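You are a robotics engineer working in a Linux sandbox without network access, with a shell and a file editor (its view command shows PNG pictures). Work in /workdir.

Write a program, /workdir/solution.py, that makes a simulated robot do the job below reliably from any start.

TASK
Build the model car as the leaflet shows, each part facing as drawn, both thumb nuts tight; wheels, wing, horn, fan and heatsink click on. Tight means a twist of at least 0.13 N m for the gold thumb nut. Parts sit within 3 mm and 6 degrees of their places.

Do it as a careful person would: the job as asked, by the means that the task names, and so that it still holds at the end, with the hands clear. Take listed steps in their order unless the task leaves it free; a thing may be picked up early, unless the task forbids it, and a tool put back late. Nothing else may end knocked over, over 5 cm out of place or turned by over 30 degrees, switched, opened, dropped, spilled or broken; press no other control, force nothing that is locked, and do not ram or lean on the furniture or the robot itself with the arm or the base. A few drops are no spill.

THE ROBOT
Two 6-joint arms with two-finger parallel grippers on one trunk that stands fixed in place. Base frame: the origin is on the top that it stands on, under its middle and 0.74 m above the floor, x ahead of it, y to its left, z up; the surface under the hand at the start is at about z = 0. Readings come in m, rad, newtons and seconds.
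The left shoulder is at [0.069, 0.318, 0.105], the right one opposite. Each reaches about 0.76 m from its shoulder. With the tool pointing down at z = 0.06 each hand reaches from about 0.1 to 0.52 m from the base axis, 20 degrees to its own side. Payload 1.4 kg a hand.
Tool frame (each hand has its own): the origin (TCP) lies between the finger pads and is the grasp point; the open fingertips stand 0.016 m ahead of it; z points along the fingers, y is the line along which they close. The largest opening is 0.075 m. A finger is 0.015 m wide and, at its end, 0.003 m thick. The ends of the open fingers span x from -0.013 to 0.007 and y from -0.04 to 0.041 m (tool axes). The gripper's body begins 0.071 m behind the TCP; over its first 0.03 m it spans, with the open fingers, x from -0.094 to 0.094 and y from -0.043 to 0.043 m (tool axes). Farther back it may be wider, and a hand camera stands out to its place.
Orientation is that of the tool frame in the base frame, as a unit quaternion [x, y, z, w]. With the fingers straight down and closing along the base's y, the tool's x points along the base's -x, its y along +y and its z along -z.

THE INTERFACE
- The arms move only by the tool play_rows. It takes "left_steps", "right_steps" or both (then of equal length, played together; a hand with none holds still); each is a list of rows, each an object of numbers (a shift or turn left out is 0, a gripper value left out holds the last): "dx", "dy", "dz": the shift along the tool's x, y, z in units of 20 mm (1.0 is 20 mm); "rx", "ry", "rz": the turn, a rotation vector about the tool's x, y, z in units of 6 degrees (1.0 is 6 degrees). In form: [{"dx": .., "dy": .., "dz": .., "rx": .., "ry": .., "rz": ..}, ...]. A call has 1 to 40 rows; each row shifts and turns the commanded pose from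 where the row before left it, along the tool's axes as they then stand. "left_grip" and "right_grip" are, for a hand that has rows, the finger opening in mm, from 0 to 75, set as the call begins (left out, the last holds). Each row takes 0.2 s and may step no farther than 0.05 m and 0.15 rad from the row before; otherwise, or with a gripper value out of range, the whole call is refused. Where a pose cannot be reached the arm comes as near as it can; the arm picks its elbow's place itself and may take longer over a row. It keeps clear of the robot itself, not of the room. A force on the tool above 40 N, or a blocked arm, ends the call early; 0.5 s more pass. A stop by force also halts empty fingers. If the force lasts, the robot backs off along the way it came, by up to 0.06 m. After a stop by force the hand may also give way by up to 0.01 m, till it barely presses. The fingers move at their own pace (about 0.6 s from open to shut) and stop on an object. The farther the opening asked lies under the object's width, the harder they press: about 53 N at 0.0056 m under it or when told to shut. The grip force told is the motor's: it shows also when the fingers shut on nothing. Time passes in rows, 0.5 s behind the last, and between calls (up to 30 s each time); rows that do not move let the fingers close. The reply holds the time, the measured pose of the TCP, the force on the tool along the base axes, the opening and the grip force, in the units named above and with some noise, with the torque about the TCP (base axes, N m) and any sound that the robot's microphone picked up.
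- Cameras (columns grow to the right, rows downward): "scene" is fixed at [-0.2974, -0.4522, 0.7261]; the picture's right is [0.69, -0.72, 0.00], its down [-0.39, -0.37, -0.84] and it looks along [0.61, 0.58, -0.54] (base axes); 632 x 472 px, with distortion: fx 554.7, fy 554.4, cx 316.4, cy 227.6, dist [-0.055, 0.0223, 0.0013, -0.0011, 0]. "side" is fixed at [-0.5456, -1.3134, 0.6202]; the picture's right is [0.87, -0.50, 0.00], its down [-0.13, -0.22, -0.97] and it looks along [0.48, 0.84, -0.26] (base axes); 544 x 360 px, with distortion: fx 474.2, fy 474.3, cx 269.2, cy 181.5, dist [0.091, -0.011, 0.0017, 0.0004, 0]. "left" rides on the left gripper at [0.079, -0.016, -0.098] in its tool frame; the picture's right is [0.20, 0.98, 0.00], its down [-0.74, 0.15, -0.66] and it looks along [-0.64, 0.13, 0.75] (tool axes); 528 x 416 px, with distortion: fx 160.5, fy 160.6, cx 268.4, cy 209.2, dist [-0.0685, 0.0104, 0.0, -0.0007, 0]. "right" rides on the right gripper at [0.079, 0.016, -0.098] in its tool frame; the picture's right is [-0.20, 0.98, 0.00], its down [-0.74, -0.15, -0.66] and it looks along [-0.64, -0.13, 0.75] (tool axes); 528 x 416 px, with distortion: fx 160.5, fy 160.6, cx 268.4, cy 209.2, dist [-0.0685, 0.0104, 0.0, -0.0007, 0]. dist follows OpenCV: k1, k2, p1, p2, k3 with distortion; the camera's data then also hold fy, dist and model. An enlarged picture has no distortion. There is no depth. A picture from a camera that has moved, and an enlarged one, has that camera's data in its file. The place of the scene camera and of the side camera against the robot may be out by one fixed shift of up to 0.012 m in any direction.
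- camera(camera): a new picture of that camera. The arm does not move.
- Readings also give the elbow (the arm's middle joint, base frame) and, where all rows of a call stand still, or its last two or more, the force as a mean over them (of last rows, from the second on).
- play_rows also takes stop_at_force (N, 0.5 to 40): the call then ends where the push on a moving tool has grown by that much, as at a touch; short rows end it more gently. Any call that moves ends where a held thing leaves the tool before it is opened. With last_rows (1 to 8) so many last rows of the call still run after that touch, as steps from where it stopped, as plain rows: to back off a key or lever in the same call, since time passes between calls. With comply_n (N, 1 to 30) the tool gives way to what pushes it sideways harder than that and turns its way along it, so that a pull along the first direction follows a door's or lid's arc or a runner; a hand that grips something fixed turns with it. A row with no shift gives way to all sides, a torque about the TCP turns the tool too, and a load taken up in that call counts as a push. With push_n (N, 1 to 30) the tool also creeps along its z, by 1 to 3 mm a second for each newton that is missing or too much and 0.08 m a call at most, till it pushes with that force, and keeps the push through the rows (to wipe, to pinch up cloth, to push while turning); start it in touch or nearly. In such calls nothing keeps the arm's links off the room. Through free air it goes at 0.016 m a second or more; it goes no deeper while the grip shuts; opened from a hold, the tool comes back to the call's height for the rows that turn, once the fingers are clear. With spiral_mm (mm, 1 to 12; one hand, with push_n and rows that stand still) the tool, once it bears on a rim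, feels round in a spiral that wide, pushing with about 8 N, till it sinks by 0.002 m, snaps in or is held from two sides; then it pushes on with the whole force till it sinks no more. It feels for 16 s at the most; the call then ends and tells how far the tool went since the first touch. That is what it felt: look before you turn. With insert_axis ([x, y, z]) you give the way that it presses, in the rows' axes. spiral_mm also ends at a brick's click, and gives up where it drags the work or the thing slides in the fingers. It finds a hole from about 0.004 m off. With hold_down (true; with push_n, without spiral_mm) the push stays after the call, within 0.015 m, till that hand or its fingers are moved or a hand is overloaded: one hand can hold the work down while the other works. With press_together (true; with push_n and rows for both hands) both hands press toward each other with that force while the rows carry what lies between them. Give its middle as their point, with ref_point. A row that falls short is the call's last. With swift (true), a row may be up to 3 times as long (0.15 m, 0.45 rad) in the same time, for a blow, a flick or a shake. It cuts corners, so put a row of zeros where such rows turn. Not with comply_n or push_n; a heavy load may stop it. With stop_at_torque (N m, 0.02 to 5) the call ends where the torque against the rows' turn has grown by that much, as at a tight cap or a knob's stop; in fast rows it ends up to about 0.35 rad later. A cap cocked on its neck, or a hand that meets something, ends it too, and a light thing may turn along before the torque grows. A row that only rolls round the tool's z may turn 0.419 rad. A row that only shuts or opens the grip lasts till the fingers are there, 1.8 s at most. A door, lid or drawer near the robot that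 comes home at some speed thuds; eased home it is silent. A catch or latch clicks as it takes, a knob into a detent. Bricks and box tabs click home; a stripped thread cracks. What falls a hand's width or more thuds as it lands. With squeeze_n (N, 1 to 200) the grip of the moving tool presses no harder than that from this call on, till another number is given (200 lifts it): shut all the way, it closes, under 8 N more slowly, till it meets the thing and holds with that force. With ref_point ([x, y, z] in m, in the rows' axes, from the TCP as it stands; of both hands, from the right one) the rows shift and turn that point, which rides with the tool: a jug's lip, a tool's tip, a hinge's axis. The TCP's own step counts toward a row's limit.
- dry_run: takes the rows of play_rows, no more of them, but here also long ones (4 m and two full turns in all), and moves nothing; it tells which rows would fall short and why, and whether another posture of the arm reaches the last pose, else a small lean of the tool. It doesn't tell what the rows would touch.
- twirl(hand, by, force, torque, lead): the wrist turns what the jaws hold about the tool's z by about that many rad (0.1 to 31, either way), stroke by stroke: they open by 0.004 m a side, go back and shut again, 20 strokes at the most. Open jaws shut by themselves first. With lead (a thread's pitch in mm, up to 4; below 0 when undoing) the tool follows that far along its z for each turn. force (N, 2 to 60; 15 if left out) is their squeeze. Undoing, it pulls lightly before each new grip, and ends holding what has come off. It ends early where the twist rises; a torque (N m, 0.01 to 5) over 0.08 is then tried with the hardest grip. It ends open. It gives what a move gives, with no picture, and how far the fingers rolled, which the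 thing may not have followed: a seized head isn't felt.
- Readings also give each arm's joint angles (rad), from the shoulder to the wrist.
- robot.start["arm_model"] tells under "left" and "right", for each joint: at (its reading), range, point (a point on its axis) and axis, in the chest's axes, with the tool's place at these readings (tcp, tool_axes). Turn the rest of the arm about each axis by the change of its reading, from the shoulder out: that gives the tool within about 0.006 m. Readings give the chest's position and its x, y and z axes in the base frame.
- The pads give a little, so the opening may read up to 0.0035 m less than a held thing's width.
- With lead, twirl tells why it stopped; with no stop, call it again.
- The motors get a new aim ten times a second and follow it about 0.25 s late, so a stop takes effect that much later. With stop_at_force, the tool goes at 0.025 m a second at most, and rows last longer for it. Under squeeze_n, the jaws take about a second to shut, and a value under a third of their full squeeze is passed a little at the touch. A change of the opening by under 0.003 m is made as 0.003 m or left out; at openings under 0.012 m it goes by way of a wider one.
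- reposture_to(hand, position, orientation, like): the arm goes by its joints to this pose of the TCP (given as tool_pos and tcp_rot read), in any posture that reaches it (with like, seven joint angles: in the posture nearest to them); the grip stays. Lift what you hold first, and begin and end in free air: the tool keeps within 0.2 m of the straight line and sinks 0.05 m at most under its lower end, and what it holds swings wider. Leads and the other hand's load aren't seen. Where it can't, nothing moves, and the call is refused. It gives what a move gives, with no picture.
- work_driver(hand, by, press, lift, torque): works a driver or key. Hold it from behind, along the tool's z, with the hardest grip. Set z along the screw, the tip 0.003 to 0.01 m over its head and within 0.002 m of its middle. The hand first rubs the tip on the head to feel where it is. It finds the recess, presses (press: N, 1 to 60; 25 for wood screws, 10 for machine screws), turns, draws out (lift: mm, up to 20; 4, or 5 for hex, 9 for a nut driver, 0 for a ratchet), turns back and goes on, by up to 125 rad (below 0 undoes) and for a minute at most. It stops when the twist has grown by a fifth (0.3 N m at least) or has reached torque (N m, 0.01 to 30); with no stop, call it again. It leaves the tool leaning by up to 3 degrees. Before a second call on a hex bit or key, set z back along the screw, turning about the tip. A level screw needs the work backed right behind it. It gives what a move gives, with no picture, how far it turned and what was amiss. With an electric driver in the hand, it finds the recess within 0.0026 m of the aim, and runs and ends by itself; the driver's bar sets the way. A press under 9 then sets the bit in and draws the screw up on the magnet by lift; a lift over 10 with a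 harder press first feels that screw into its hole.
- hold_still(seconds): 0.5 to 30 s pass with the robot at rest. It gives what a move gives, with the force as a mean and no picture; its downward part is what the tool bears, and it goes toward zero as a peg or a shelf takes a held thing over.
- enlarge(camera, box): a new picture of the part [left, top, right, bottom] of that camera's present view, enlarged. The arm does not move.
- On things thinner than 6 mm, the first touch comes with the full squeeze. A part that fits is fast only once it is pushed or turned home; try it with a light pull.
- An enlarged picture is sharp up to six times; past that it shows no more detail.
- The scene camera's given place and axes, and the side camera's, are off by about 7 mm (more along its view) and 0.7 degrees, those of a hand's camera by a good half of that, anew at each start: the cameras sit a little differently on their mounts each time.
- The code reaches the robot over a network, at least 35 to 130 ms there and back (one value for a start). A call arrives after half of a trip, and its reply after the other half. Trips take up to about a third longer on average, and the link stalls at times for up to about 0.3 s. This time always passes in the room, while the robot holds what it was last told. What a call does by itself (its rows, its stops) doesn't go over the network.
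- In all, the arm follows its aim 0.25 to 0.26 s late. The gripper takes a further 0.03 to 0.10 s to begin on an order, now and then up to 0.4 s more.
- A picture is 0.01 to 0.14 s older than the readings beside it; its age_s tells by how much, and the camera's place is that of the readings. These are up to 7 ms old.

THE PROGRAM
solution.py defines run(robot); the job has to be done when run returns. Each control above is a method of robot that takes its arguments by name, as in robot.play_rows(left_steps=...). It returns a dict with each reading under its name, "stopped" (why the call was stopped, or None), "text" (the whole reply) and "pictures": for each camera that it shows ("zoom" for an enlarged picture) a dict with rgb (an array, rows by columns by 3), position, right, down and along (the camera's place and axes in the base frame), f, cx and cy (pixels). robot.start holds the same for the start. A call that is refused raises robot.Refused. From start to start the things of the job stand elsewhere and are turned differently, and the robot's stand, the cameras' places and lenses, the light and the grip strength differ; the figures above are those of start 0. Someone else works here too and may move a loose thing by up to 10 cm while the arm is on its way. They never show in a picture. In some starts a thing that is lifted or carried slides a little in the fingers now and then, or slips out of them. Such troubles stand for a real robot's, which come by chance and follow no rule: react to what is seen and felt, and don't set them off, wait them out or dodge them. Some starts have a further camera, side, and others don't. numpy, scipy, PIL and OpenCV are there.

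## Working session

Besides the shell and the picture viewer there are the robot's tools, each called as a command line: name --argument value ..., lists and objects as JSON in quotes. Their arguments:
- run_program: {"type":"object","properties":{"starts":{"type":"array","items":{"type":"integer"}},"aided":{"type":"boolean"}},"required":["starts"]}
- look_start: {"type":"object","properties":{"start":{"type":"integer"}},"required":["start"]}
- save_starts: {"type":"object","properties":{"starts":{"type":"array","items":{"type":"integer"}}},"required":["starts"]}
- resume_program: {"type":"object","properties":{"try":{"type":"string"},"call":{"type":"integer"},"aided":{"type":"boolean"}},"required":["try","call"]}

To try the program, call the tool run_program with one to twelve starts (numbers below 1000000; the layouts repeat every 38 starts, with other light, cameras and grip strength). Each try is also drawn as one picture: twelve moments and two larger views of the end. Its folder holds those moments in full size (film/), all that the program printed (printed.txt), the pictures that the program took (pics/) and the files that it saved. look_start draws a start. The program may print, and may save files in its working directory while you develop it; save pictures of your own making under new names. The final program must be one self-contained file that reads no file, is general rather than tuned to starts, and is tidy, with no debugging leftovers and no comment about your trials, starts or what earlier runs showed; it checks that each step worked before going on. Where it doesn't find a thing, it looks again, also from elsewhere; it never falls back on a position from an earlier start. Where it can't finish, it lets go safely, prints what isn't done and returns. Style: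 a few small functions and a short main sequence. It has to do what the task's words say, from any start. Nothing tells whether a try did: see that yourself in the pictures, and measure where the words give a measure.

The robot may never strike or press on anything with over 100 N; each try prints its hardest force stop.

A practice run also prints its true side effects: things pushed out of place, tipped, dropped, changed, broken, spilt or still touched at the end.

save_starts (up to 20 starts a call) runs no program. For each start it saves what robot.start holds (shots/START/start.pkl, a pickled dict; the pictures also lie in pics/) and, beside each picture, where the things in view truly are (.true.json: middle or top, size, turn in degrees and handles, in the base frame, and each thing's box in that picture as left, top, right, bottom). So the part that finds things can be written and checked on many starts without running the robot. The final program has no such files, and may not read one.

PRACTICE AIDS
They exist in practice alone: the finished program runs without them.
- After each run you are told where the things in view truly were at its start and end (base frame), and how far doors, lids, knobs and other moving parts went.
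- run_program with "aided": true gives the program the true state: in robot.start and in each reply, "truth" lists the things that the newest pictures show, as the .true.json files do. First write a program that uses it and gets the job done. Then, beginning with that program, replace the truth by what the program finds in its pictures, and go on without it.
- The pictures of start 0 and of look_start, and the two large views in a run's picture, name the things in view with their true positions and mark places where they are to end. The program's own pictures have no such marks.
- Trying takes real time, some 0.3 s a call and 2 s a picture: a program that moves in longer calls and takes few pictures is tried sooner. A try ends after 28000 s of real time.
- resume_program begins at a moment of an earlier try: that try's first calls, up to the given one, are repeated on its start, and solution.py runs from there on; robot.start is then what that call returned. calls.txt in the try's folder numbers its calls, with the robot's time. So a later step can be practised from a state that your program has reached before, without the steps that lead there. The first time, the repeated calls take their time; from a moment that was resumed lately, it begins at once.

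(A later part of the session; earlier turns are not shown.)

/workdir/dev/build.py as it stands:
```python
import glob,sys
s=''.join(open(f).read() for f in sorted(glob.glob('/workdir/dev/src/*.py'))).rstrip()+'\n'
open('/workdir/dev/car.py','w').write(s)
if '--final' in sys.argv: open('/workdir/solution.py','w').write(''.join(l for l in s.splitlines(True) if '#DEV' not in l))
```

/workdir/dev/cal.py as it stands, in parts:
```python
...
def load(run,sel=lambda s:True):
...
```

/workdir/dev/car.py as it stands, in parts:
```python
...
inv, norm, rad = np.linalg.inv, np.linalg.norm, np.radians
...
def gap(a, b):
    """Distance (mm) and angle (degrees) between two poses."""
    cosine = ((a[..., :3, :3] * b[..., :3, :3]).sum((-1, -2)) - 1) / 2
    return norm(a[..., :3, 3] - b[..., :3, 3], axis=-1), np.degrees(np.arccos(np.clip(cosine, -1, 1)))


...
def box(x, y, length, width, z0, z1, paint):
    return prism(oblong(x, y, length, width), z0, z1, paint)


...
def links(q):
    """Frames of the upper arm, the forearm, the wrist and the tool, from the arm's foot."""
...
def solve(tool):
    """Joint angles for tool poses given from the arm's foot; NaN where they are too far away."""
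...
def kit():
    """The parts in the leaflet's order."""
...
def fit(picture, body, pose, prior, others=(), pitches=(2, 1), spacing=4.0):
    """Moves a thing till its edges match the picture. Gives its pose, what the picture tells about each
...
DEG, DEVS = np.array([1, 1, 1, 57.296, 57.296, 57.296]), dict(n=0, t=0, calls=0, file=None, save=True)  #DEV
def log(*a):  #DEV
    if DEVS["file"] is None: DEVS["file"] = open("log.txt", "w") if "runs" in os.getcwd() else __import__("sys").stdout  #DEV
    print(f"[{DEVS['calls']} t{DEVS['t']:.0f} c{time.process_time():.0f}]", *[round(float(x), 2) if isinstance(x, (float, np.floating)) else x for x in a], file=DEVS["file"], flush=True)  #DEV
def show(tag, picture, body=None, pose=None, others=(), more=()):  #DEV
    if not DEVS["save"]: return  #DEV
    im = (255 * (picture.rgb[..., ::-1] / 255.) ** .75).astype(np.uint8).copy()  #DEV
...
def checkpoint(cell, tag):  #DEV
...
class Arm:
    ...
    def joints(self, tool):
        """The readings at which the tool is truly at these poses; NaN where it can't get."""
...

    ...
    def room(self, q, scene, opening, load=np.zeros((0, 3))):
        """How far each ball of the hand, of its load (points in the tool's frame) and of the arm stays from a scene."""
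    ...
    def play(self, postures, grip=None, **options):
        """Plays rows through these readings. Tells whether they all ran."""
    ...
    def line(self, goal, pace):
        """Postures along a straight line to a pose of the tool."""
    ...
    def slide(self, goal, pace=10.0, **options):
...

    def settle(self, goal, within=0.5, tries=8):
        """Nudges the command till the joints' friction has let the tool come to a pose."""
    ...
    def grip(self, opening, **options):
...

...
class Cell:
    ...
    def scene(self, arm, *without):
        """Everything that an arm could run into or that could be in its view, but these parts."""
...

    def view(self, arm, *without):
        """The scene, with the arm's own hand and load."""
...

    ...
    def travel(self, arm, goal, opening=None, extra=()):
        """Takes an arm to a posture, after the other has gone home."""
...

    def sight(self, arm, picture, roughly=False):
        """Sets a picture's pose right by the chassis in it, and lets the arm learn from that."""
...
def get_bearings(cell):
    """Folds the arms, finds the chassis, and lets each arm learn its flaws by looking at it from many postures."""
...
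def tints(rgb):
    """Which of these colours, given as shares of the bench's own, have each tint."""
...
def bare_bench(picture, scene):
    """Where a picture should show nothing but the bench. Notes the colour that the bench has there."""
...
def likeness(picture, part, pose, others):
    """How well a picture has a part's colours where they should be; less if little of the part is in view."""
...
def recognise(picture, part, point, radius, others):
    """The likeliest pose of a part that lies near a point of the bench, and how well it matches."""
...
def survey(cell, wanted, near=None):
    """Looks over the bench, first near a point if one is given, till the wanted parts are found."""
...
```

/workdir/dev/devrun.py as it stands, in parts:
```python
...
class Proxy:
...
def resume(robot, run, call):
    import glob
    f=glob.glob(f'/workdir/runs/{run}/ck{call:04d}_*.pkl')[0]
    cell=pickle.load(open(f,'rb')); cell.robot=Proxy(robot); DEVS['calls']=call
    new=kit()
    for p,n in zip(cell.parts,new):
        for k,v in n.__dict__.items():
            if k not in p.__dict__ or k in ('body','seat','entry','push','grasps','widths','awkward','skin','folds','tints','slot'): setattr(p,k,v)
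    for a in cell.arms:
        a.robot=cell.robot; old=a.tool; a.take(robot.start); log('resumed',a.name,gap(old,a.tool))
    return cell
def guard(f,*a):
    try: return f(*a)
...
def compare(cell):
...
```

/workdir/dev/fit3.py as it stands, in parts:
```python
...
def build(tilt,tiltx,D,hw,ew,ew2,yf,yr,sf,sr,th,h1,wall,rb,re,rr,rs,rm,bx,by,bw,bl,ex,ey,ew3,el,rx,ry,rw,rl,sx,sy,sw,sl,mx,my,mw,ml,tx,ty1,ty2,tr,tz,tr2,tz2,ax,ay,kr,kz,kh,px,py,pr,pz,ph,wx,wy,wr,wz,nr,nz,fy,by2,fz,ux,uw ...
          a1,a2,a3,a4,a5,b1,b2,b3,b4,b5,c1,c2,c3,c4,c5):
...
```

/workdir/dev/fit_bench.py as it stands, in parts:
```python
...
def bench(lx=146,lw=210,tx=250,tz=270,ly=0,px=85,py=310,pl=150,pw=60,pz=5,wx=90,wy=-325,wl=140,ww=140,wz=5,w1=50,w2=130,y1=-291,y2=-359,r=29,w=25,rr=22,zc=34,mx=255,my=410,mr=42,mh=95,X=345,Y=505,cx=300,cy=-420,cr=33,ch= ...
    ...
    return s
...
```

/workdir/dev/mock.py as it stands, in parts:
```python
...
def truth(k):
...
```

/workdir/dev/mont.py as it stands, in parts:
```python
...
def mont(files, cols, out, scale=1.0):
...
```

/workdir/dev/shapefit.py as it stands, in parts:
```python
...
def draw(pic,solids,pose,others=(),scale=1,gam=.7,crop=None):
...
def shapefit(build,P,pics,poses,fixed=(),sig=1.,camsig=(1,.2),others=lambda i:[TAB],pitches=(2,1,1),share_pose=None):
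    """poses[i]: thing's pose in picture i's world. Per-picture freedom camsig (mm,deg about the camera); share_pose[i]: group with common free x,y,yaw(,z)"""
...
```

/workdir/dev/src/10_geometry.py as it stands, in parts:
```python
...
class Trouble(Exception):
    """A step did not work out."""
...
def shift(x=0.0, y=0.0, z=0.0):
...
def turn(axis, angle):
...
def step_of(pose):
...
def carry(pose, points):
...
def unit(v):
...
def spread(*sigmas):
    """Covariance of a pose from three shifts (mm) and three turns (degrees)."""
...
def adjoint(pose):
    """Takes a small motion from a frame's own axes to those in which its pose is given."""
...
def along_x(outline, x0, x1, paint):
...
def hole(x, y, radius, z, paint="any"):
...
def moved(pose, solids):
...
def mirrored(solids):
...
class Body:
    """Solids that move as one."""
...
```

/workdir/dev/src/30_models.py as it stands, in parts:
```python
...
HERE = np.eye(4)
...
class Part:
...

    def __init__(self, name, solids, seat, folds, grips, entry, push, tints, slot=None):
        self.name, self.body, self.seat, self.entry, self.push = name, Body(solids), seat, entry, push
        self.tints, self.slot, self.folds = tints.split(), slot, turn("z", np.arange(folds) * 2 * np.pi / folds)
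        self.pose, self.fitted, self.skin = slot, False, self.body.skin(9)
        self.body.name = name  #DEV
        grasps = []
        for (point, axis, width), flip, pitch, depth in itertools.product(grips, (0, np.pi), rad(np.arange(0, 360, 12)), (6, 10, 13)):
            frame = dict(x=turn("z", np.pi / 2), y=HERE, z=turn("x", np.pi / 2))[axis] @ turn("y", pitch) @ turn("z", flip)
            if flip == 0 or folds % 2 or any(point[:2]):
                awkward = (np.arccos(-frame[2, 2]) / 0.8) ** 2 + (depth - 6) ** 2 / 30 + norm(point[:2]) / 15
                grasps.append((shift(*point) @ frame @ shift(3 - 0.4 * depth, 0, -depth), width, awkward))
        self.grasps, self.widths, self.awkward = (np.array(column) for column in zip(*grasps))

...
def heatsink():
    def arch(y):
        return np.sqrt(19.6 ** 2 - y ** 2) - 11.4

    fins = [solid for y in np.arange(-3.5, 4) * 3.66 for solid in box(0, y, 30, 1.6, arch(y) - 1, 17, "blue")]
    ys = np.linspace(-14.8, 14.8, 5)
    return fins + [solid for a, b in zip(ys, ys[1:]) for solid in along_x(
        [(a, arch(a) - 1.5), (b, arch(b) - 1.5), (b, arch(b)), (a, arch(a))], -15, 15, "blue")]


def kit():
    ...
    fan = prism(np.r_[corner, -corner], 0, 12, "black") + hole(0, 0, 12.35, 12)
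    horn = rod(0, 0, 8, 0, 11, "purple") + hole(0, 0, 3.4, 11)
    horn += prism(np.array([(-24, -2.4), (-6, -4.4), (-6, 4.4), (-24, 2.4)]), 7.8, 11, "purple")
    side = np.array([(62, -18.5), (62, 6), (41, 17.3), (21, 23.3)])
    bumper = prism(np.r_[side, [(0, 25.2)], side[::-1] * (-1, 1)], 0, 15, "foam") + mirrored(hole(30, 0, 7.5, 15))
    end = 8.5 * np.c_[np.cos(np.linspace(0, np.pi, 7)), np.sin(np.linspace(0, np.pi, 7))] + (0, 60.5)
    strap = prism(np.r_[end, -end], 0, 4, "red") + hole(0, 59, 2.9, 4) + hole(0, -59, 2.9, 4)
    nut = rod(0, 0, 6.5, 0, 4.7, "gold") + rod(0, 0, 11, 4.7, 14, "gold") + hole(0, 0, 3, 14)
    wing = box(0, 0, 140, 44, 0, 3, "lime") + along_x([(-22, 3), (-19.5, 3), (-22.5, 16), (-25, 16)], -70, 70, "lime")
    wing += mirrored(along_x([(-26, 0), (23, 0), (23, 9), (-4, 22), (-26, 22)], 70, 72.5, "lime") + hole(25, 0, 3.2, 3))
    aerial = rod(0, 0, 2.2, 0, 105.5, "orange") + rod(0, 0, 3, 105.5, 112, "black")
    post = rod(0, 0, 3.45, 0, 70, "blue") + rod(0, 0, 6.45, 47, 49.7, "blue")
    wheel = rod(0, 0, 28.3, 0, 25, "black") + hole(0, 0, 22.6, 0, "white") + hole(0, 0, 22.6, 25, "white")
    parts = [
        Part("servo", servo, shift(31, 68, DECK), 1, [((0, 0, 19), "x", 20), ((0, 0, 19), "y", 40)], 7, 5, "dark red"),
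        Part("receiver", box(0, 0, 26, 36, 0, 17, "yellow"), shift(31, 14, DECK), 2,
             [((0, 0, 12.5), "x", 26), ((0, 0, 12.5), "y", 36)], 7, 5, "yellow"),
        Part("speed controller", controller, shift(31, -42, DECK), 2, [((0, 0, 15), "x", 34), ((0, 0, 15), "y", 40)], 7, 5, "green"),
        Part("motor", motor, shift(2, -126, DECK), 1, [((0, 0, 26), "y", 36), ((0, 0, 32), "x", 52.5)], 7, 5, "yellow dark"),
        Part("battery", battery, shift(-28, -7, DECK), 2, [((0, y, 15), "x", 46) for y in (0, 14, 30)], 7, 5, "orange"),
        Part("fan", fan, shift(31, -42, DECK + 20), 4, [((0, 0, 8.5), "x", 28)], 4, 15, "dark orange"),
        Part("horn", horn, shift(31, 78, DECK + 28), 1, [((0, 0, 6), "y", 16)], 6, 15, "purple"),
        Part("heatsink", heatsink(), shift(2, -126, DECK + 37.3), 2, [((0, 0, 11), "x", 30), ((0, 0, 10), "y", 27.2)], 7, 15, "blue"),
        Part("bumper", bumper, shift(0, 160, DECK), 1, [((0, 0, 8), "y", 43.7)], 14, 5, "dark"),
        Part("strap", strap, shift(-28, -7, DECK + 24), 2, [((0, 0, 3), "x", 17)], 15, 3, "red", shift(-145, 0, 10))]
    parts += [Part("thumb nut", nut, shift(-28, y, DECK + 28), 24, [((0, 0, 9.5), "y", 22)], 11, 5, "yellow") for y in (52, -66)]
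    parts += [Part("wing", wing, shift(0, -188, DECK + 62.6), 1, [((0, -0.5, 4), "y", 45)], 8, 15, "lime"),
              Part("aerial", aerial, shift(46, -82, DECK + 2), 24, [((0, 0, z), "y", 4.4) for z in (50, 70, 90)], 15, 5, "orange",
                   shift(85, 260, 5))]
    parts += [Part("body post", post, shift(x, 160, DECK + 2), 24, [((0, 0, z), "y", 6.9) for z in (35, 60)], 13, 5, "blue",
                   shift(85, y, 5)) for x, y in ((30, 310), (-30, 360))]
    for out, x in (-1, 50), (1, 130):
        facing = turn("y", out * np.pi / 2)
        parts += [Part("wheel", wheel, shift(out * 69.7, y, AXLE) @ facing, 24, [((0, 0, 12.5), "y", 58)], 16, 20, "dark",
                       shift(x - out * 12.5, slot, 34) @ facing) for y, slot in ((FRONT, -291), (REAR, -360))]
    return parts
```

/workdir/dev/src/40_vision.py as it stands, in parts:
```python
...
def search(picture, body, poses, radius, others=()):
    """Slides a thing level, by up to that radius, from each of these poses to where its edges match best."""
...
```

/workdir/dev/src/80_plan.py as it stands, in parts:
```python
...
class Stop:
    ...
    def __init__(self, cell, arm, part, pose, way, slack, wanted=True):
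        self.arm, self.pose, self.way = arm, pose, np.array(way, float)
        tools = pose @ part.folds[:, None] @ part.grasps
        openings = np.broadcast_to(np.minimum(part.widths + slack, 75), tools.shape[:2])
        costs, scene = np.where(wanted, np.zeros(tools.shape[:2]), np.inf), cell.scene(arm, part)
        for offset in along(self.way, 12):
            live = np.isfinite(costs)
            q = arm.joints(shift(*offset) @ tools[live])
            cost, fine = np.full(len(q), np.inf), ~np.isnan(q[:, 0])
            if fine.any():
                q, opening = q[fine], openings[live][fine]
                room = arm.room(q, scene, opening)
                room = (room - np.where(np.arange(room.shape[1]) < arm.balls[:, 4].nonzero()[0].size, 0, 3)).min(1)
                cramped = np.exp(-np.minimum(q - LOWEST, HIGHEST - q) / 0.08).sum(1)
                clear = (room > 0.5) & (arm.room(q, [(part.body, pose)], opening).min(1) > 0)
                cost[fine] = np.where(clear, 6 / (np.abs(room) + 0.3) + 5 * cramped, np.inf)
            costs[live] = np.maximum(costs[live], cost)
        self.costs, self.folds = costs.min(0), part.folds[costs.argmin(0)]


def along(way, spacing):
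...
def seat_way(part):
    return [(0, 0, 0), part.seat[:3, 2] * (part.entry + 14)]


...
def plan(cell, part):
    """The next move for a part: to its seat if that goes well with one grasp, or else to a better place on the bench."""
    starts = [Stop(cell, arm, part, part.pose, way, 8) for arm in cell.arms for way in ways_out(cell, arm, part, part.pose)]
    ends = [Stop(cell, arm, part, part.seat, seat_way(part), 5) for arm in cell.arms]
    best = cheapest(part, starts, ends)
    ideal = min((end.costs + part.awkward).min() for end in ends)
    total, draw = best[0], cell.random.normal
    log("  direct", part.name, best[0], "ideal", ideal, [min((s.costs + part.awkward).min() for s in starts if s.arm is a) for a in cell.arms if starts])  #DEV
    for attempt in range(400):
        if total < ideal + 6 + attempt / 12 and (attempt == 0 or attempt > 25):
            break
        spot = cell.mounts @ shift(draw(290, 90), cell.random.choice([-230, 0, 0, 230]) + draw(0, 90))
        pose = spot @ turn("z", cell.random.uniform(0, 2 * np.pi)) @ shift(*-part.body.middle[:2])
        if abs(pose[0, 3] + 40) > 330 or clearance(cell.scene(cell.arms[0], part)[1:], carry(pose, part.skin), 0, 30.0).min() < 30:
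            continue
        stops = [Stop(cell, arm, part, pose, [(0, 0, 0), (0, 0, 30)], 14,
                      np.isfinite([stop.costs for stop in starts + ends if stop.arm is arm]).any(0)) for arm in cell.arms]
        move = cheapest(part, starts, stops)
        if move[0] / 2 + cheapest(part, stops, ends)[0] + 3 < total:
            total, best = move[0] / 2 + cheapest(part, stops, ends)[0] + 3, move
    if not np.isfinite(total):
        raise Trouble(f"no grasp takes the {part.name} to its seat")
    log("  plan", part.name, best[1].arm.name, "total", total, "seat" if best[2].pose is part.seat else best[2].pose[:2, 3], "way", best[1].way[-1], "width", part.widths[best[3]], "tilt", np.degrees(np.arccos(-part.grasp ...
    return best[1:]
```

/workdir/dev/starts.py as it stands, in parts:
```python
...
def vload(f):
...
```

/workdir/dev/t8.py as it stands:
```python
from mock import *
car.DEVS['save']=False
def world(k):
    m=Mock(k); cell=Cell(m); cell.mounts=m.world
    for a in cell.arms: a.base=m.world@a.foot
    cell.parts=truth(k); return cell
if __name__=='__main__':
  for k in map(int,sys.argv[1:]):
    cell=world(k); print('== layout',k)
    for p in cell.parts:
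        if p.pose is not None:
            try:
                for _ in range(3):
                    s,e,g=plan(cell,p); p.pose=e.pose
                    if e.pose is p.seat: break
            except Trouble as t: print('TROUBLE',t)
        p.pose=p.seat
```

View /tmp/a.png

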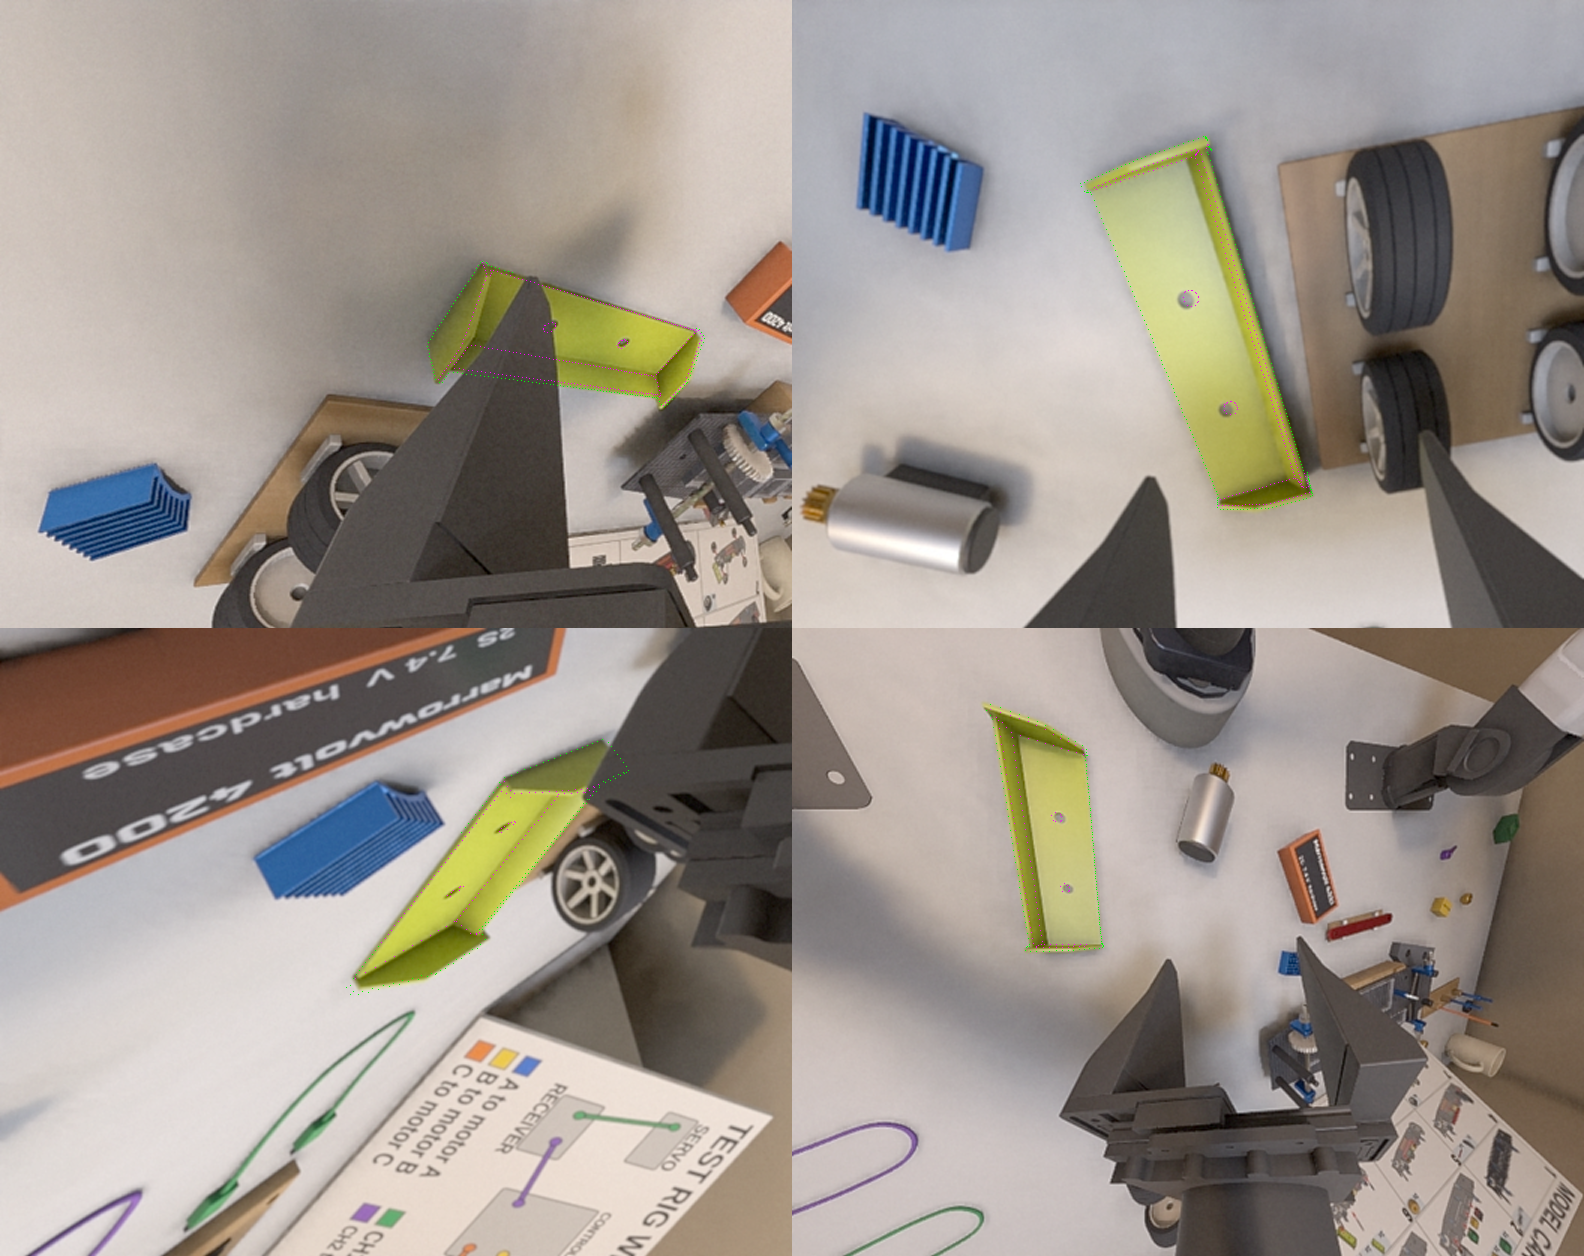

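```bash
cd /workdir; export OMP_NUM_THREADS=1 OPENBLAS_NUM_THREADS=1; cat > dev/fit4.py <<'E'
from mock import *
import glob,inspect
def wing(w=70,t=2.5,y0=-22,y1=22,pf=3,pr=4,ly=-19.5,l2=-22.5,l3=-25,lh=16,e0=-26,e1=23,ef=9,em=-4,eh=22,hx=25,hy=0,hr=3.2,e2=-26):
    s=along_x([(y0,0),(y1,0),(y1,pf),(y0,pr)],-w,w,'lime')+along_x([(y0,pr-1),(ly,pr-1),(l2,lh),(l3,lh)],-w,w,'lime')
    return s+mirrored(along_x([(e0,0),(e1,0),(e1,ef),(em,eh),(e2,eh)],w,w+t,'lime')+moved(shift(hx,hy,pf+(pr-pf)*(y1-hy)/(y1-y0))@turn('x',-np.arctan((pr-pf)/(y1-y0))),hole(0,0,hr,0)))
def heatsink(R=19.6,c=11.4,p=3.8,t=1.4,L=30,h=17,w=14.2,k=1.5):
    arch=lambda y:np.sqrt(R**2-y**2)-c
    s=[x for y in np.arange(-3.5,4)*p for x in box(0,y,L,t,arch(y)-1,h,'blue')]; ys=np.linspace(-w,w,5)
    return s+[x for a,b in zip(ys,ys[1:]) for x in along_x([(a,arch(a)-k),(b,arch(b)-k),(b,arch(b)),(a,arch(a))],-L/2,L/2,'blue')]
if __name__=='__main__':
    name=sys.argv[1]; build=globals()[name]; part=[p for p in kit() if p.name==name][0]
    P={k:v.default for k,v in inspect.signature(build).parameters.items()}
    pics=[vload(f) for f in sorted(sum([glob.glob(a) for a in sys.argv[3:]],[]))]; poses=[p.at for p in pics]; grp=list(range(len(pics)))
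    old=load('006_start25'); old=[old[i] for i in dict(wing=range(32,36),heatsink=range(20,24))[name]]; t=[t for t in truth(25) if t.name==name][0]
    for p in old:
        bare_bench(p,[TAB]); poses.append(recognise(p,part,t.middle,8,[TAB])[1]); pics.append(p)
    poses=[fit(p,Body(build(**P)),T,spread(3,3,3,1,1,3),[TAB],(3,2,1))[0] for p,T in zip(pics,poses)]
    P,poses=shapefit(build,P,pics,poses,fixed=sys.argv[2].split(','),sig=1,camsig=(3,.5),pitches=(4,3,2,1.5,1.5))
    mont([cv2.resize(draw(p,build(**P),T,[TAB],1),(528,416),interpolation=cv2.INTER_AREA) for p,T in list(zip(pics,poses))[-6:]],3,'/tmp/'+name+'.png')
E
python3 dev/fit4.py wing hx,hy 'runs/014_start[123]*/v*wing_0.[2-9]*.pkl'; python3 dev/fit4.py heatsink L,h 'runs/014_start[01]/v*heatsink_0.[3-9]*.pkl'; python3 dev/mont.py /tmp/a.png 1 1 /tmp/wing.png /tmp/heatsink.png; python3 - <<'E'
import json
L=json.load(open('/workdir/dev/layouts.json')); print({t['name']:t['size'] for k in L for t in L[k]})
E
```

```text
w=70.38~0.3 t=2.17 y0=-16.79~0.3 y1=20.56~0.2 pf=1.95~0.4 pr=3.03~0.5 ly=-18.52~0.7 l2=-26.83~0.2 l3=-26.84~0.2 lh=13.67~0.3 e0=-26.59~0.4 e1=19.97~0.3 ef=8.07~0.5 em=-1.25~0.6 eh=20.91~0.4 hr=3.25 e2=-28.48~0.3 | share 0.71
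R=20.32~0.5 c=11.57~0.6 p=3.79 t=1.35 w=14.19 k=2.97~0.2 | share 0.55
{'car motor': [0.036, 0.068, 0.044], 'steering servo': [0.04, 0.02, 0.034], 'yellow receiver': [0.036, 0.026, 0.017], 'green speed controller': [0.04, 0.034, 0.024], 'hardcase battery': [0.094, 0.046, 0.024], 'battery strap': [0.138, 0.017, 0.004], 'front bumper': [0.043, 0.124, 0.015], 'body post': [0.013, 0.013, 0.07], 'aerial tube': [0.006, 0.006, 0.112], 'motor heatsink': [0.03, 0.03, 0.017], 'steering horn': [0.016, 0.032, 0.011], 'cooling fan': [0.028, 0.028, 0.012], 'gold thumb nut': [0.022, 0.022, 0.014], 'rear wing': [0.049, 0.145, 0.022], 'car wheel': [0.058, 0.058, 0.025]}
```

View /tmp/a.png

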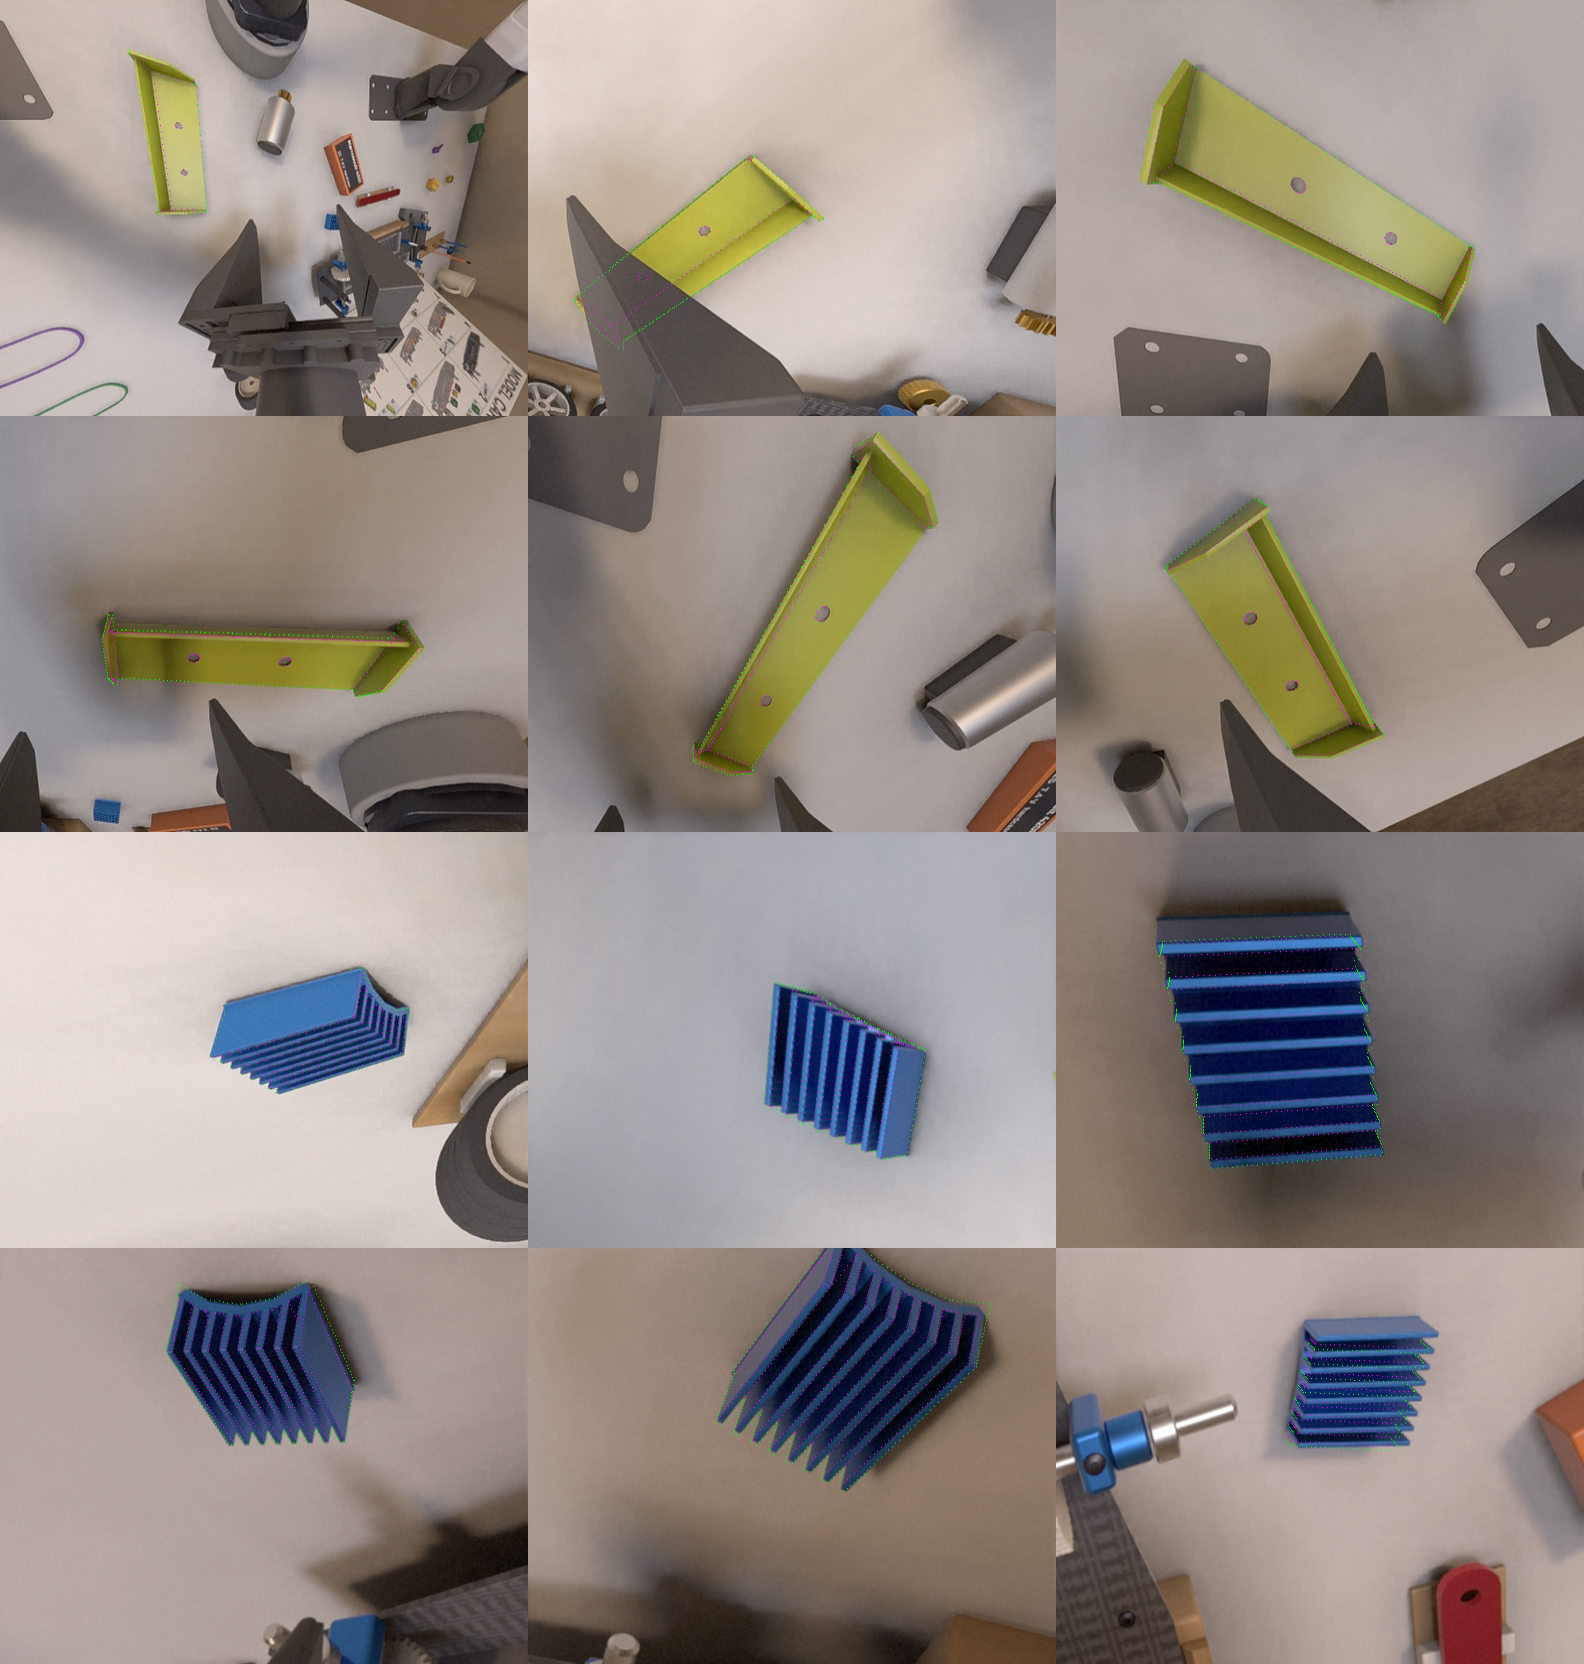

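```bash
cd /workdir; export OMP_NUM_THREADS=1 OPENBLAS_NUM_THREADS=1; python3 - <<'E'
p='dev/src/30_models.py'; s=open(p).read()
a=s.index("    wing = box("); b=s.index("    aerial = ")
s=s[:a]+'''    wing = box(0, 1.7, 140.6, 37.6, 0, 2.5, "lime") + along_x([(-17, 0), (-18.2, 2.8), (-26.2, 14.4), (-27.8, 13.2)], -70.3, 70.3, "lime")
    wing += mirrored(along_x([(-26.8, 0), (20.4, 0), (20.4, 8), (-1.3, 21.5), (-28.5, 21.5)], 70.3, 72.5, "lime") + hole(25, 0, 3.25, 2.5))
'''+s[b:]
s=s.replace('''[((0, -0.5, 4), "y", 45)], 8, 15, "lime")''','''[((0, -22.8, 9), (0, 4, 3), 2.2), ((71.4, -10, 13), "x", 2.2), ((-71.4, -10, 13), "x", 2.2)],
                   8, 15, "lime")''')
s=s.replace("np.arange(-3.5, 4) * 3.66 for solid in box(0, y, 30, 1.6,","np.arange(-3.5, 4) * 3.75 for solid in box(0, y, 30, 1.4,").replace("np.linspace(-14.8, 14.8, 5)","np.linspace(-14.6, 14.6, 5)").replace('((0, 0, 10), "y", 27.2)','((0, 0, 10), "y", 27.7)')
s=s.replace('[((0, 0, 8), "y", 43.7)]','[((0, 3.3, 8), "y", 43.7)]')
s=s.replace('''[((0, 0, 12.5), "y", 58)], 16''','''[((0, 0, z), "y", 58) for z in (12.5, 18)], 16''')
s=s.replace('''            frame = dict(x=turn("z", np.pi / 2), y=HERE, z=turn("x", np.pi / 2))[axis] @ turn("y", pitch) @ turn("z", flip)
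''','''            frame = turn("z", np.pi / 2) if axis == "x" else HERE if axis == "y" else turn("x", np.arctan2(axis[2], axis[1]))
            frame = frame @ turn("y", pitch) @ turn("z", flip)
''')
s=s.replace("entry, push, tints, slot=None):","entry, push, tints, slot=None, drop=0):").replace("        self.tints, self.slot, self.folds = tints.split(), slot,","        self.tints, self.slot, self.drop, self.folds = tints.split(), slot, drop,")
s=s.replace('''[((0, 0, 3), "x", 17)], 15, 3, "red", shift(-145, 0, 10))''','''[((0, 0, 2), "x", 17)], 15, 3, "red", shift(-145, 0, 10), 4)''')
open(p,'w').write(s)
p='dev/src/80_plan.py'; s=open(p).read()
s=s.replace("return [(0, 0, 0), part.seat[:3, 2] * (part.entry + 14)]","return np.outer([part.drop, part.entry + 14], part.seat[:3, 2])")
s=s.replace("arm.room(q, [(part.body, pose)], opening)","arm.room(q, [(part.body, shift(*self.way[0]) @ pose)], opening)")
s=s.replace("[min((s.costs + part.awkward).min() for s in starts if s.arm is a) for a in cell.arms if starts]","np.array([min((s.costs + part.awkward).min() for s in starts if s.arm is a) for a in cell.arms if starts])")
s=s.replace("    for attempt in range(400):","    for attempt in range(400 * np.isfinite(ideal)):")
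open(p,'w').write(s)
p='dev/devrun.py'; s=open(p).read()
s=s.replace("'awkward'","'awkward','drop'")
open(p,'w').write(s)
E
cat > dev/src/90_handle.py <<'E'
# ---------------------------------------------------------------- taking and placing

def look_at(cell, arm, part):
    """Finds a part anew in a close picture; one that has been moved is searched for on the bench."""
    picture, others = arm.picture(part.middle, 12 + 1.1 * min(part.body.radius, 55)), cell.view(arm, part)
    bare_bench(picture, others)
    guesses = [part.pose] + [pose for _, pose in search(picture, part.body, [part.pose], 10, others)]
    pose, _, share = max((fit(picture, part.body, guess, spread(3, 3, 2, 0.4, 0.4, 3), others, (3, 2, 1)) for guess in guesses),
                         key=lambda result: result[2])
    match = share * likeness(picture, part, pose, others)
    log("  look", part.name, share, match, step_of(inv(part.pose) @ pose) * DEG, "at", step_of(pose) * DEG); show("look " + part.name, picture, part.body, pose, others)  #DEV
    if match < 0.3:
        part.pose = None
        raise Trouble(f"the {part.name} is not where it was")
    part.pose = pose


def look_in_hand(cell, arm, picture, doubt):
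    """Finds how the hand holds its load."""
    part, tool = arm.load, picture.pose @ inv(arm.mount)
    guess, into_part = tool @ inv(arm.grasp), adjoint(arm.grasp)
    others = cell.view(arm, part)
    pose, _, share = fit(picture, part.body, guess, into_part @ doubt @ into_part.T, others, (4, 2, 1))
    log("  in hand", share, step_of(inv(tool) @ pose @ arm.grasp) * DEG); show("hand " + part.name, picture, part.body, pose, others)  #DEV
    arm.grasp = inv(pose) @ tool
    return share


def pick(cell, part, stop, number):
    """Takes a part off the bench by one of its grasps."""
    arm, grasp, width = stop.arm, stop.folds[number] @ part.grasps[number], part.widths[number]
    postures = arm.joints(shift(*along(stop.way, 10).T) @ part.pose @ grasp)
    opening = max(np.minimum(width + np.array([20, 14, 8]), 75), key=lambda wide: min(4, arm.room(postures, cell.scene(arm, part), wide).min()))
    cell.travel(arm, postures[-1], opening)
    look_at(cell, arm, part)
    if gap(part.pose, stop.pose)[0] > 10:
        raise Trouble(f"the {part.name} has been moved")
    for offset in stop.way[-2:0:-1]:
        arm.slide(shift(*offset) @ part.pose @ grasp)
    near = shift(*stop.way[0] + 10 * unit(stop.way[1] - stop.way[0]))
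    arm.slide(near @ part.pose @ grasp)
    look_at(cell, arm, part)
    arm.slide(part.pose @ grasp, 5)
    arm.settle(part.pose @ grasp, 0.8, 4)
    arm.grip(0)
    log("  gripped", arm.width, "of", width, arm.reply[arm.name + "_grasp_force"], (arm.tool - part.pose @ grasp)[:3, 3])  #DEV
    if not width - 4 < arm.width < width + 2:
        arm.grip(opening)
        arm.slide(shift(z=40) @ arm.tool)
        raise Trouble(f"the fingers missed the {part.name}")
    arm.load, arm.grasp = part, inv(part.pose) @ arm.tool
    start = arm.tool
    for offset in stop.way[1:]:
        arm.slide(shift(*offset) @ start)
    look_in_hand(cell, arm, arm.picture(carry(arm.tool @ inv(arm.grasp), [part.body.middle])[0], 12 + 1.1 * min(part.body.radius, 55)),
                 spread(1, 1.5, 1, 2, 2, 2))


def press(arm, direction, force, **options):
    """Creeps along a direction of the world till the tool pushes with that force."""
    ahead = links(arm.line(shift(*direction) @ arm.tool, 10)[-1])[3]
    axis = unit((inv(arm.command) @ (ahead - links(arm.posture)[3]))[:3, 3])
    before = arm.tool  #DEV
    arm.play([solve(arm.command)] * 5, push_n=force, insert_axis=list(axis), **options)
    log("  pressed", force, options, "moved", (arm.tool - before)[:3, 3], "F", arm.reply[arm.name + "_contact_force"])  #DEV
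    arm.command = arm.reading


def place(cell, part, stop, number):
    arm, target = stop.arm, stop.pose @ stop.folds[number]
    turned = min(part.folds, key=lambda fold: gap(fold @ arm.grasp, part.grasps[number])[1])
    arm.grasp = turned @ arm.grasp
    cell.travel(arm, arm.joints(shift(*stop.way[-1]) @ target @ arm.grasp))
    up = unit(stop.way[-1])
    if stop.pose is part.seat:
        checkpoint(cell, "over " + part.name)  #DEV
        for height in part.entry + 8, part.entry + 3:
            picture = arm.picture(target[:3, 3] + up * part.entry, 75)
            cell.sight(arm, picture)
            look_in_hand(cell, arm, picture, spread(0.7, 0.3, 0.7, 0.5, 1, 0.5))
            arm.slide(shift(*up * height) @ target @ arm.grasp, 5)
            arm.settle(shift(*up * height) @ target @ arm.grasp)
        log("  aligned", step_of(inv(target) @ arm.tool @ inv(arm.grasp)) * DEG)  #DEV
        press(arm, -up, part.push, spiral_mm=3)
    else:
        arm.slide(shift(z=4) @ target @ arm.grasp)
        press(arm, -up, 3)
    log("  ended", step_of(inv(target) @ arm.tool @ inv(arm.grasp)) * DEG)  #DEV
    arm.grip(part.widths[number] + 6)
    arm.load, part.pose = None, target
    arm.slide(shift(*stop.way[-1]) @ arm.tool)
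    if stop.pose is part.seat:
        picture = arm.picture(part.middle, 75)
        cell.sight(arm, picture)
        pose, _, share = fit(picture, part.body, target, spread(1, 1, 2, 2, 2, 2), cell.view(arm, part), (3, 2, 1))
        log("  SEATED", part.name, share, step_of(inv(target) @ pose) * DEG); show("seated " + part.name, picture, part.body, pose, cell.view(arm, part))  #DEV
        part.fitted = True


def install(cell, part):
    for _ in range(8):
        try:
            if part.pose is None:
                survey(cell, [part])
            start, end, number = plan(cell, part)
            pick(cell, part, start, number)
            place(cell, part, end, number)
        except Trouble as trouble:
            log("TROUBLE", trouble)  #DEV
            if any(arm.load for arm in cell.arms):
                raise
        if part.fitted:
            checkpoint(cell, "done " + part.name)  #DEV
            return
E
python3 dev/build.py; time python3 dev/t8.py 0 | grep -E -A1 "bumper|strap|wing|wheel" | cut -c1-200
cat > solution.py <<'E'
import sys; sys.path.insert(0,'/workdir/dev')
from devrun import *
def go(robot):
    cell=Cell(Proxy(robot)); get_bearings(cell); checkpoint(cell,'bearings'); survey(cell,cell.parts); checkpoint(cell,'survey'); compare(cell)
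    for part in cell.parts[:10]: install(cell,part)
def run(robot): guard(go,robot)
E
```

```text
[0 t0 c4]   direct bumper 4.28 ideal 3.04 [3.09  inf]
[0 t0 c4]   plan bumper left total 4.28 seat way [ 0.  0. 40.] width 43.7 tilt 0.0 awk 1.85 1.24 1.18
[0 t0 c4]   direct strap 4.42 ideal 3.58 [1.95 3.3 ]
[0 t0 c4]   plan strap left total 4.42 seat way [ 0.  0. 35.] width 17 tilt 0.0 awk 1.63 0.83 1.95
[0 t0 c5]   direct thumb nut 3.58 ideal 1.18 [2.63  inf]
--
[0 t0 c5]   direct wing 7.38 ideal 5.98 [7.03 6.17]
[0 t0 c5]   plan wing left total 7.38 seat way [ 0.  0. 40.] width 2.2 tilt 36.0 awk 5.96 1.08 0.35
[0 t0 c7]   direct aerial 0.97 ideal 0.52 [0.62  inf]
--
[0 t0 c9]   direct wheel 4.72 ideal 1.22 [3.42 3.42]
[0 t0 c9]   plan wheel left total 4.72 seat way [ 0.  0. 35.] width 58 tilt 36.0 awk 1.15 2.27 1.31
[0 t0 c10]   direct wheel 1.57 ideal 0.63 [1.22 1.22]
[0 t0 c10]   plan wheel right total 1.57 seat way [ 0.  0. 35.] width 58 tilt 36.0 awk 0.62 0.61 0.35
[0 t0 c11]   direct wheel 9.12 ideal 5.02 [8.64 8.65]
[0 t0 c11]   plan wheel left total 9.12 seat way [ 0.  0. 35.] width 58 tilt 120.0 awk 7.39 1.29 0.44
[0 t0 c12]   direct wheel inf ideal 7.75 [8.92 5.94]
TROUBLE no grasp takes the wheel to its seat
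real	0m16.395s
user	0m16.102s
sys	0m0.281s
```

run_program --starts '[0]'

```text
start 0: the program ran to its end; ended at 190 s after 124 calls; force stops 0; side effects: car receiver is still touched; picture: runs/015_start0/film.png
truly, at the start (base frame, m): car motor middle [0.17, 0.039, 0.022], turned -103.0 degrees; steering servo middle [0.493, 0.254, 0.017], turned -130.0 degrees; yellow receiver middle [0.176, 0.287, 0.009], turned 139.0 degrees; green speed controller middle [0.3, 0.454, 0.012], turned -92.0 degrees; hardcase battery middle [0.259, 0.048, 0.012], turned -89.0 degrees; battery strap middle [0.245, 0.23, 0.012], turned -90.0 degrees; front bumper middle [0.075, 0.486, 0.008], turned 56.0 degrees; body post middle [0.475, 0.59, 0.04], turned -90.0 degrees; body post middle [0.475, 0.54, 0.04], turned -90.0 degrees; aerial tube middle [0.474, 0.487, 0.061], turned -90.0 degrees; motor heatsink middle [0.477, -0.203, 0.009], turned -142.0 degrees; steering horn middle [0.474, 0.4, 0.006], turned 89.0 degrees; cooling fan middle [0.543, 0.563, 0.006], turned 17.0 degrees; gold thumb nut middle [0.123, 0.357, 0.007], turned -25.0 degrees; gold thumb nut middle [0.409, 0.444, 0.007], turned -63.0 degrees; rear wing middle [0.339, -0.066, 0.011], turned 3.0 degrees
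truly, at the end (base frame, m): car motor middle [0.17, 0.039, 0.022], turned -103.0 degrees; steering servo middle [0.421, 0.298, 0.05], turned -90.0 degrees; yellow receiver middle [0.185, 0.276, 0.019], turned 142.0 degrees; green speed controller middle [0.3, 0.454, 0.012], turned -92.0 degrees; hardcase battery middle [0.259, 0.048, 0.012], turned -89.0 degrees; battery strap middle [0.245, 0.23, 0.012], turned -90.0 degrees; front bumper middle [0.075, 0.486, 0.008], turned 56.0 degrees; body post middle [0.475, 0.59, 0.04], turned -90.0 degrees; body post middle [0.475, 0.54, 0.04], turned -90.0 degrees; aerial tube middle [0.474, 0.487, 0.061], turned -90.0 degrees; motor heatsink middle [0.477, -0.203, 0.009], turned -142.0 degrees; steering horn middle [0.474, 0.4, 0.006], turned 89.0 degrees; cooling fan middle [0.543, 0.563, 0.006], turned 17.0 degrees; gold thumb nut middle [0.123, 0.357, 0.007], turned -25.0 degrees; gold thumb nut middle [0.409, 0.444, 0.007], turned -63.0 degrees; rear wing middle [0.339, -0.066, 0.011], turned 3.0 degrees
```

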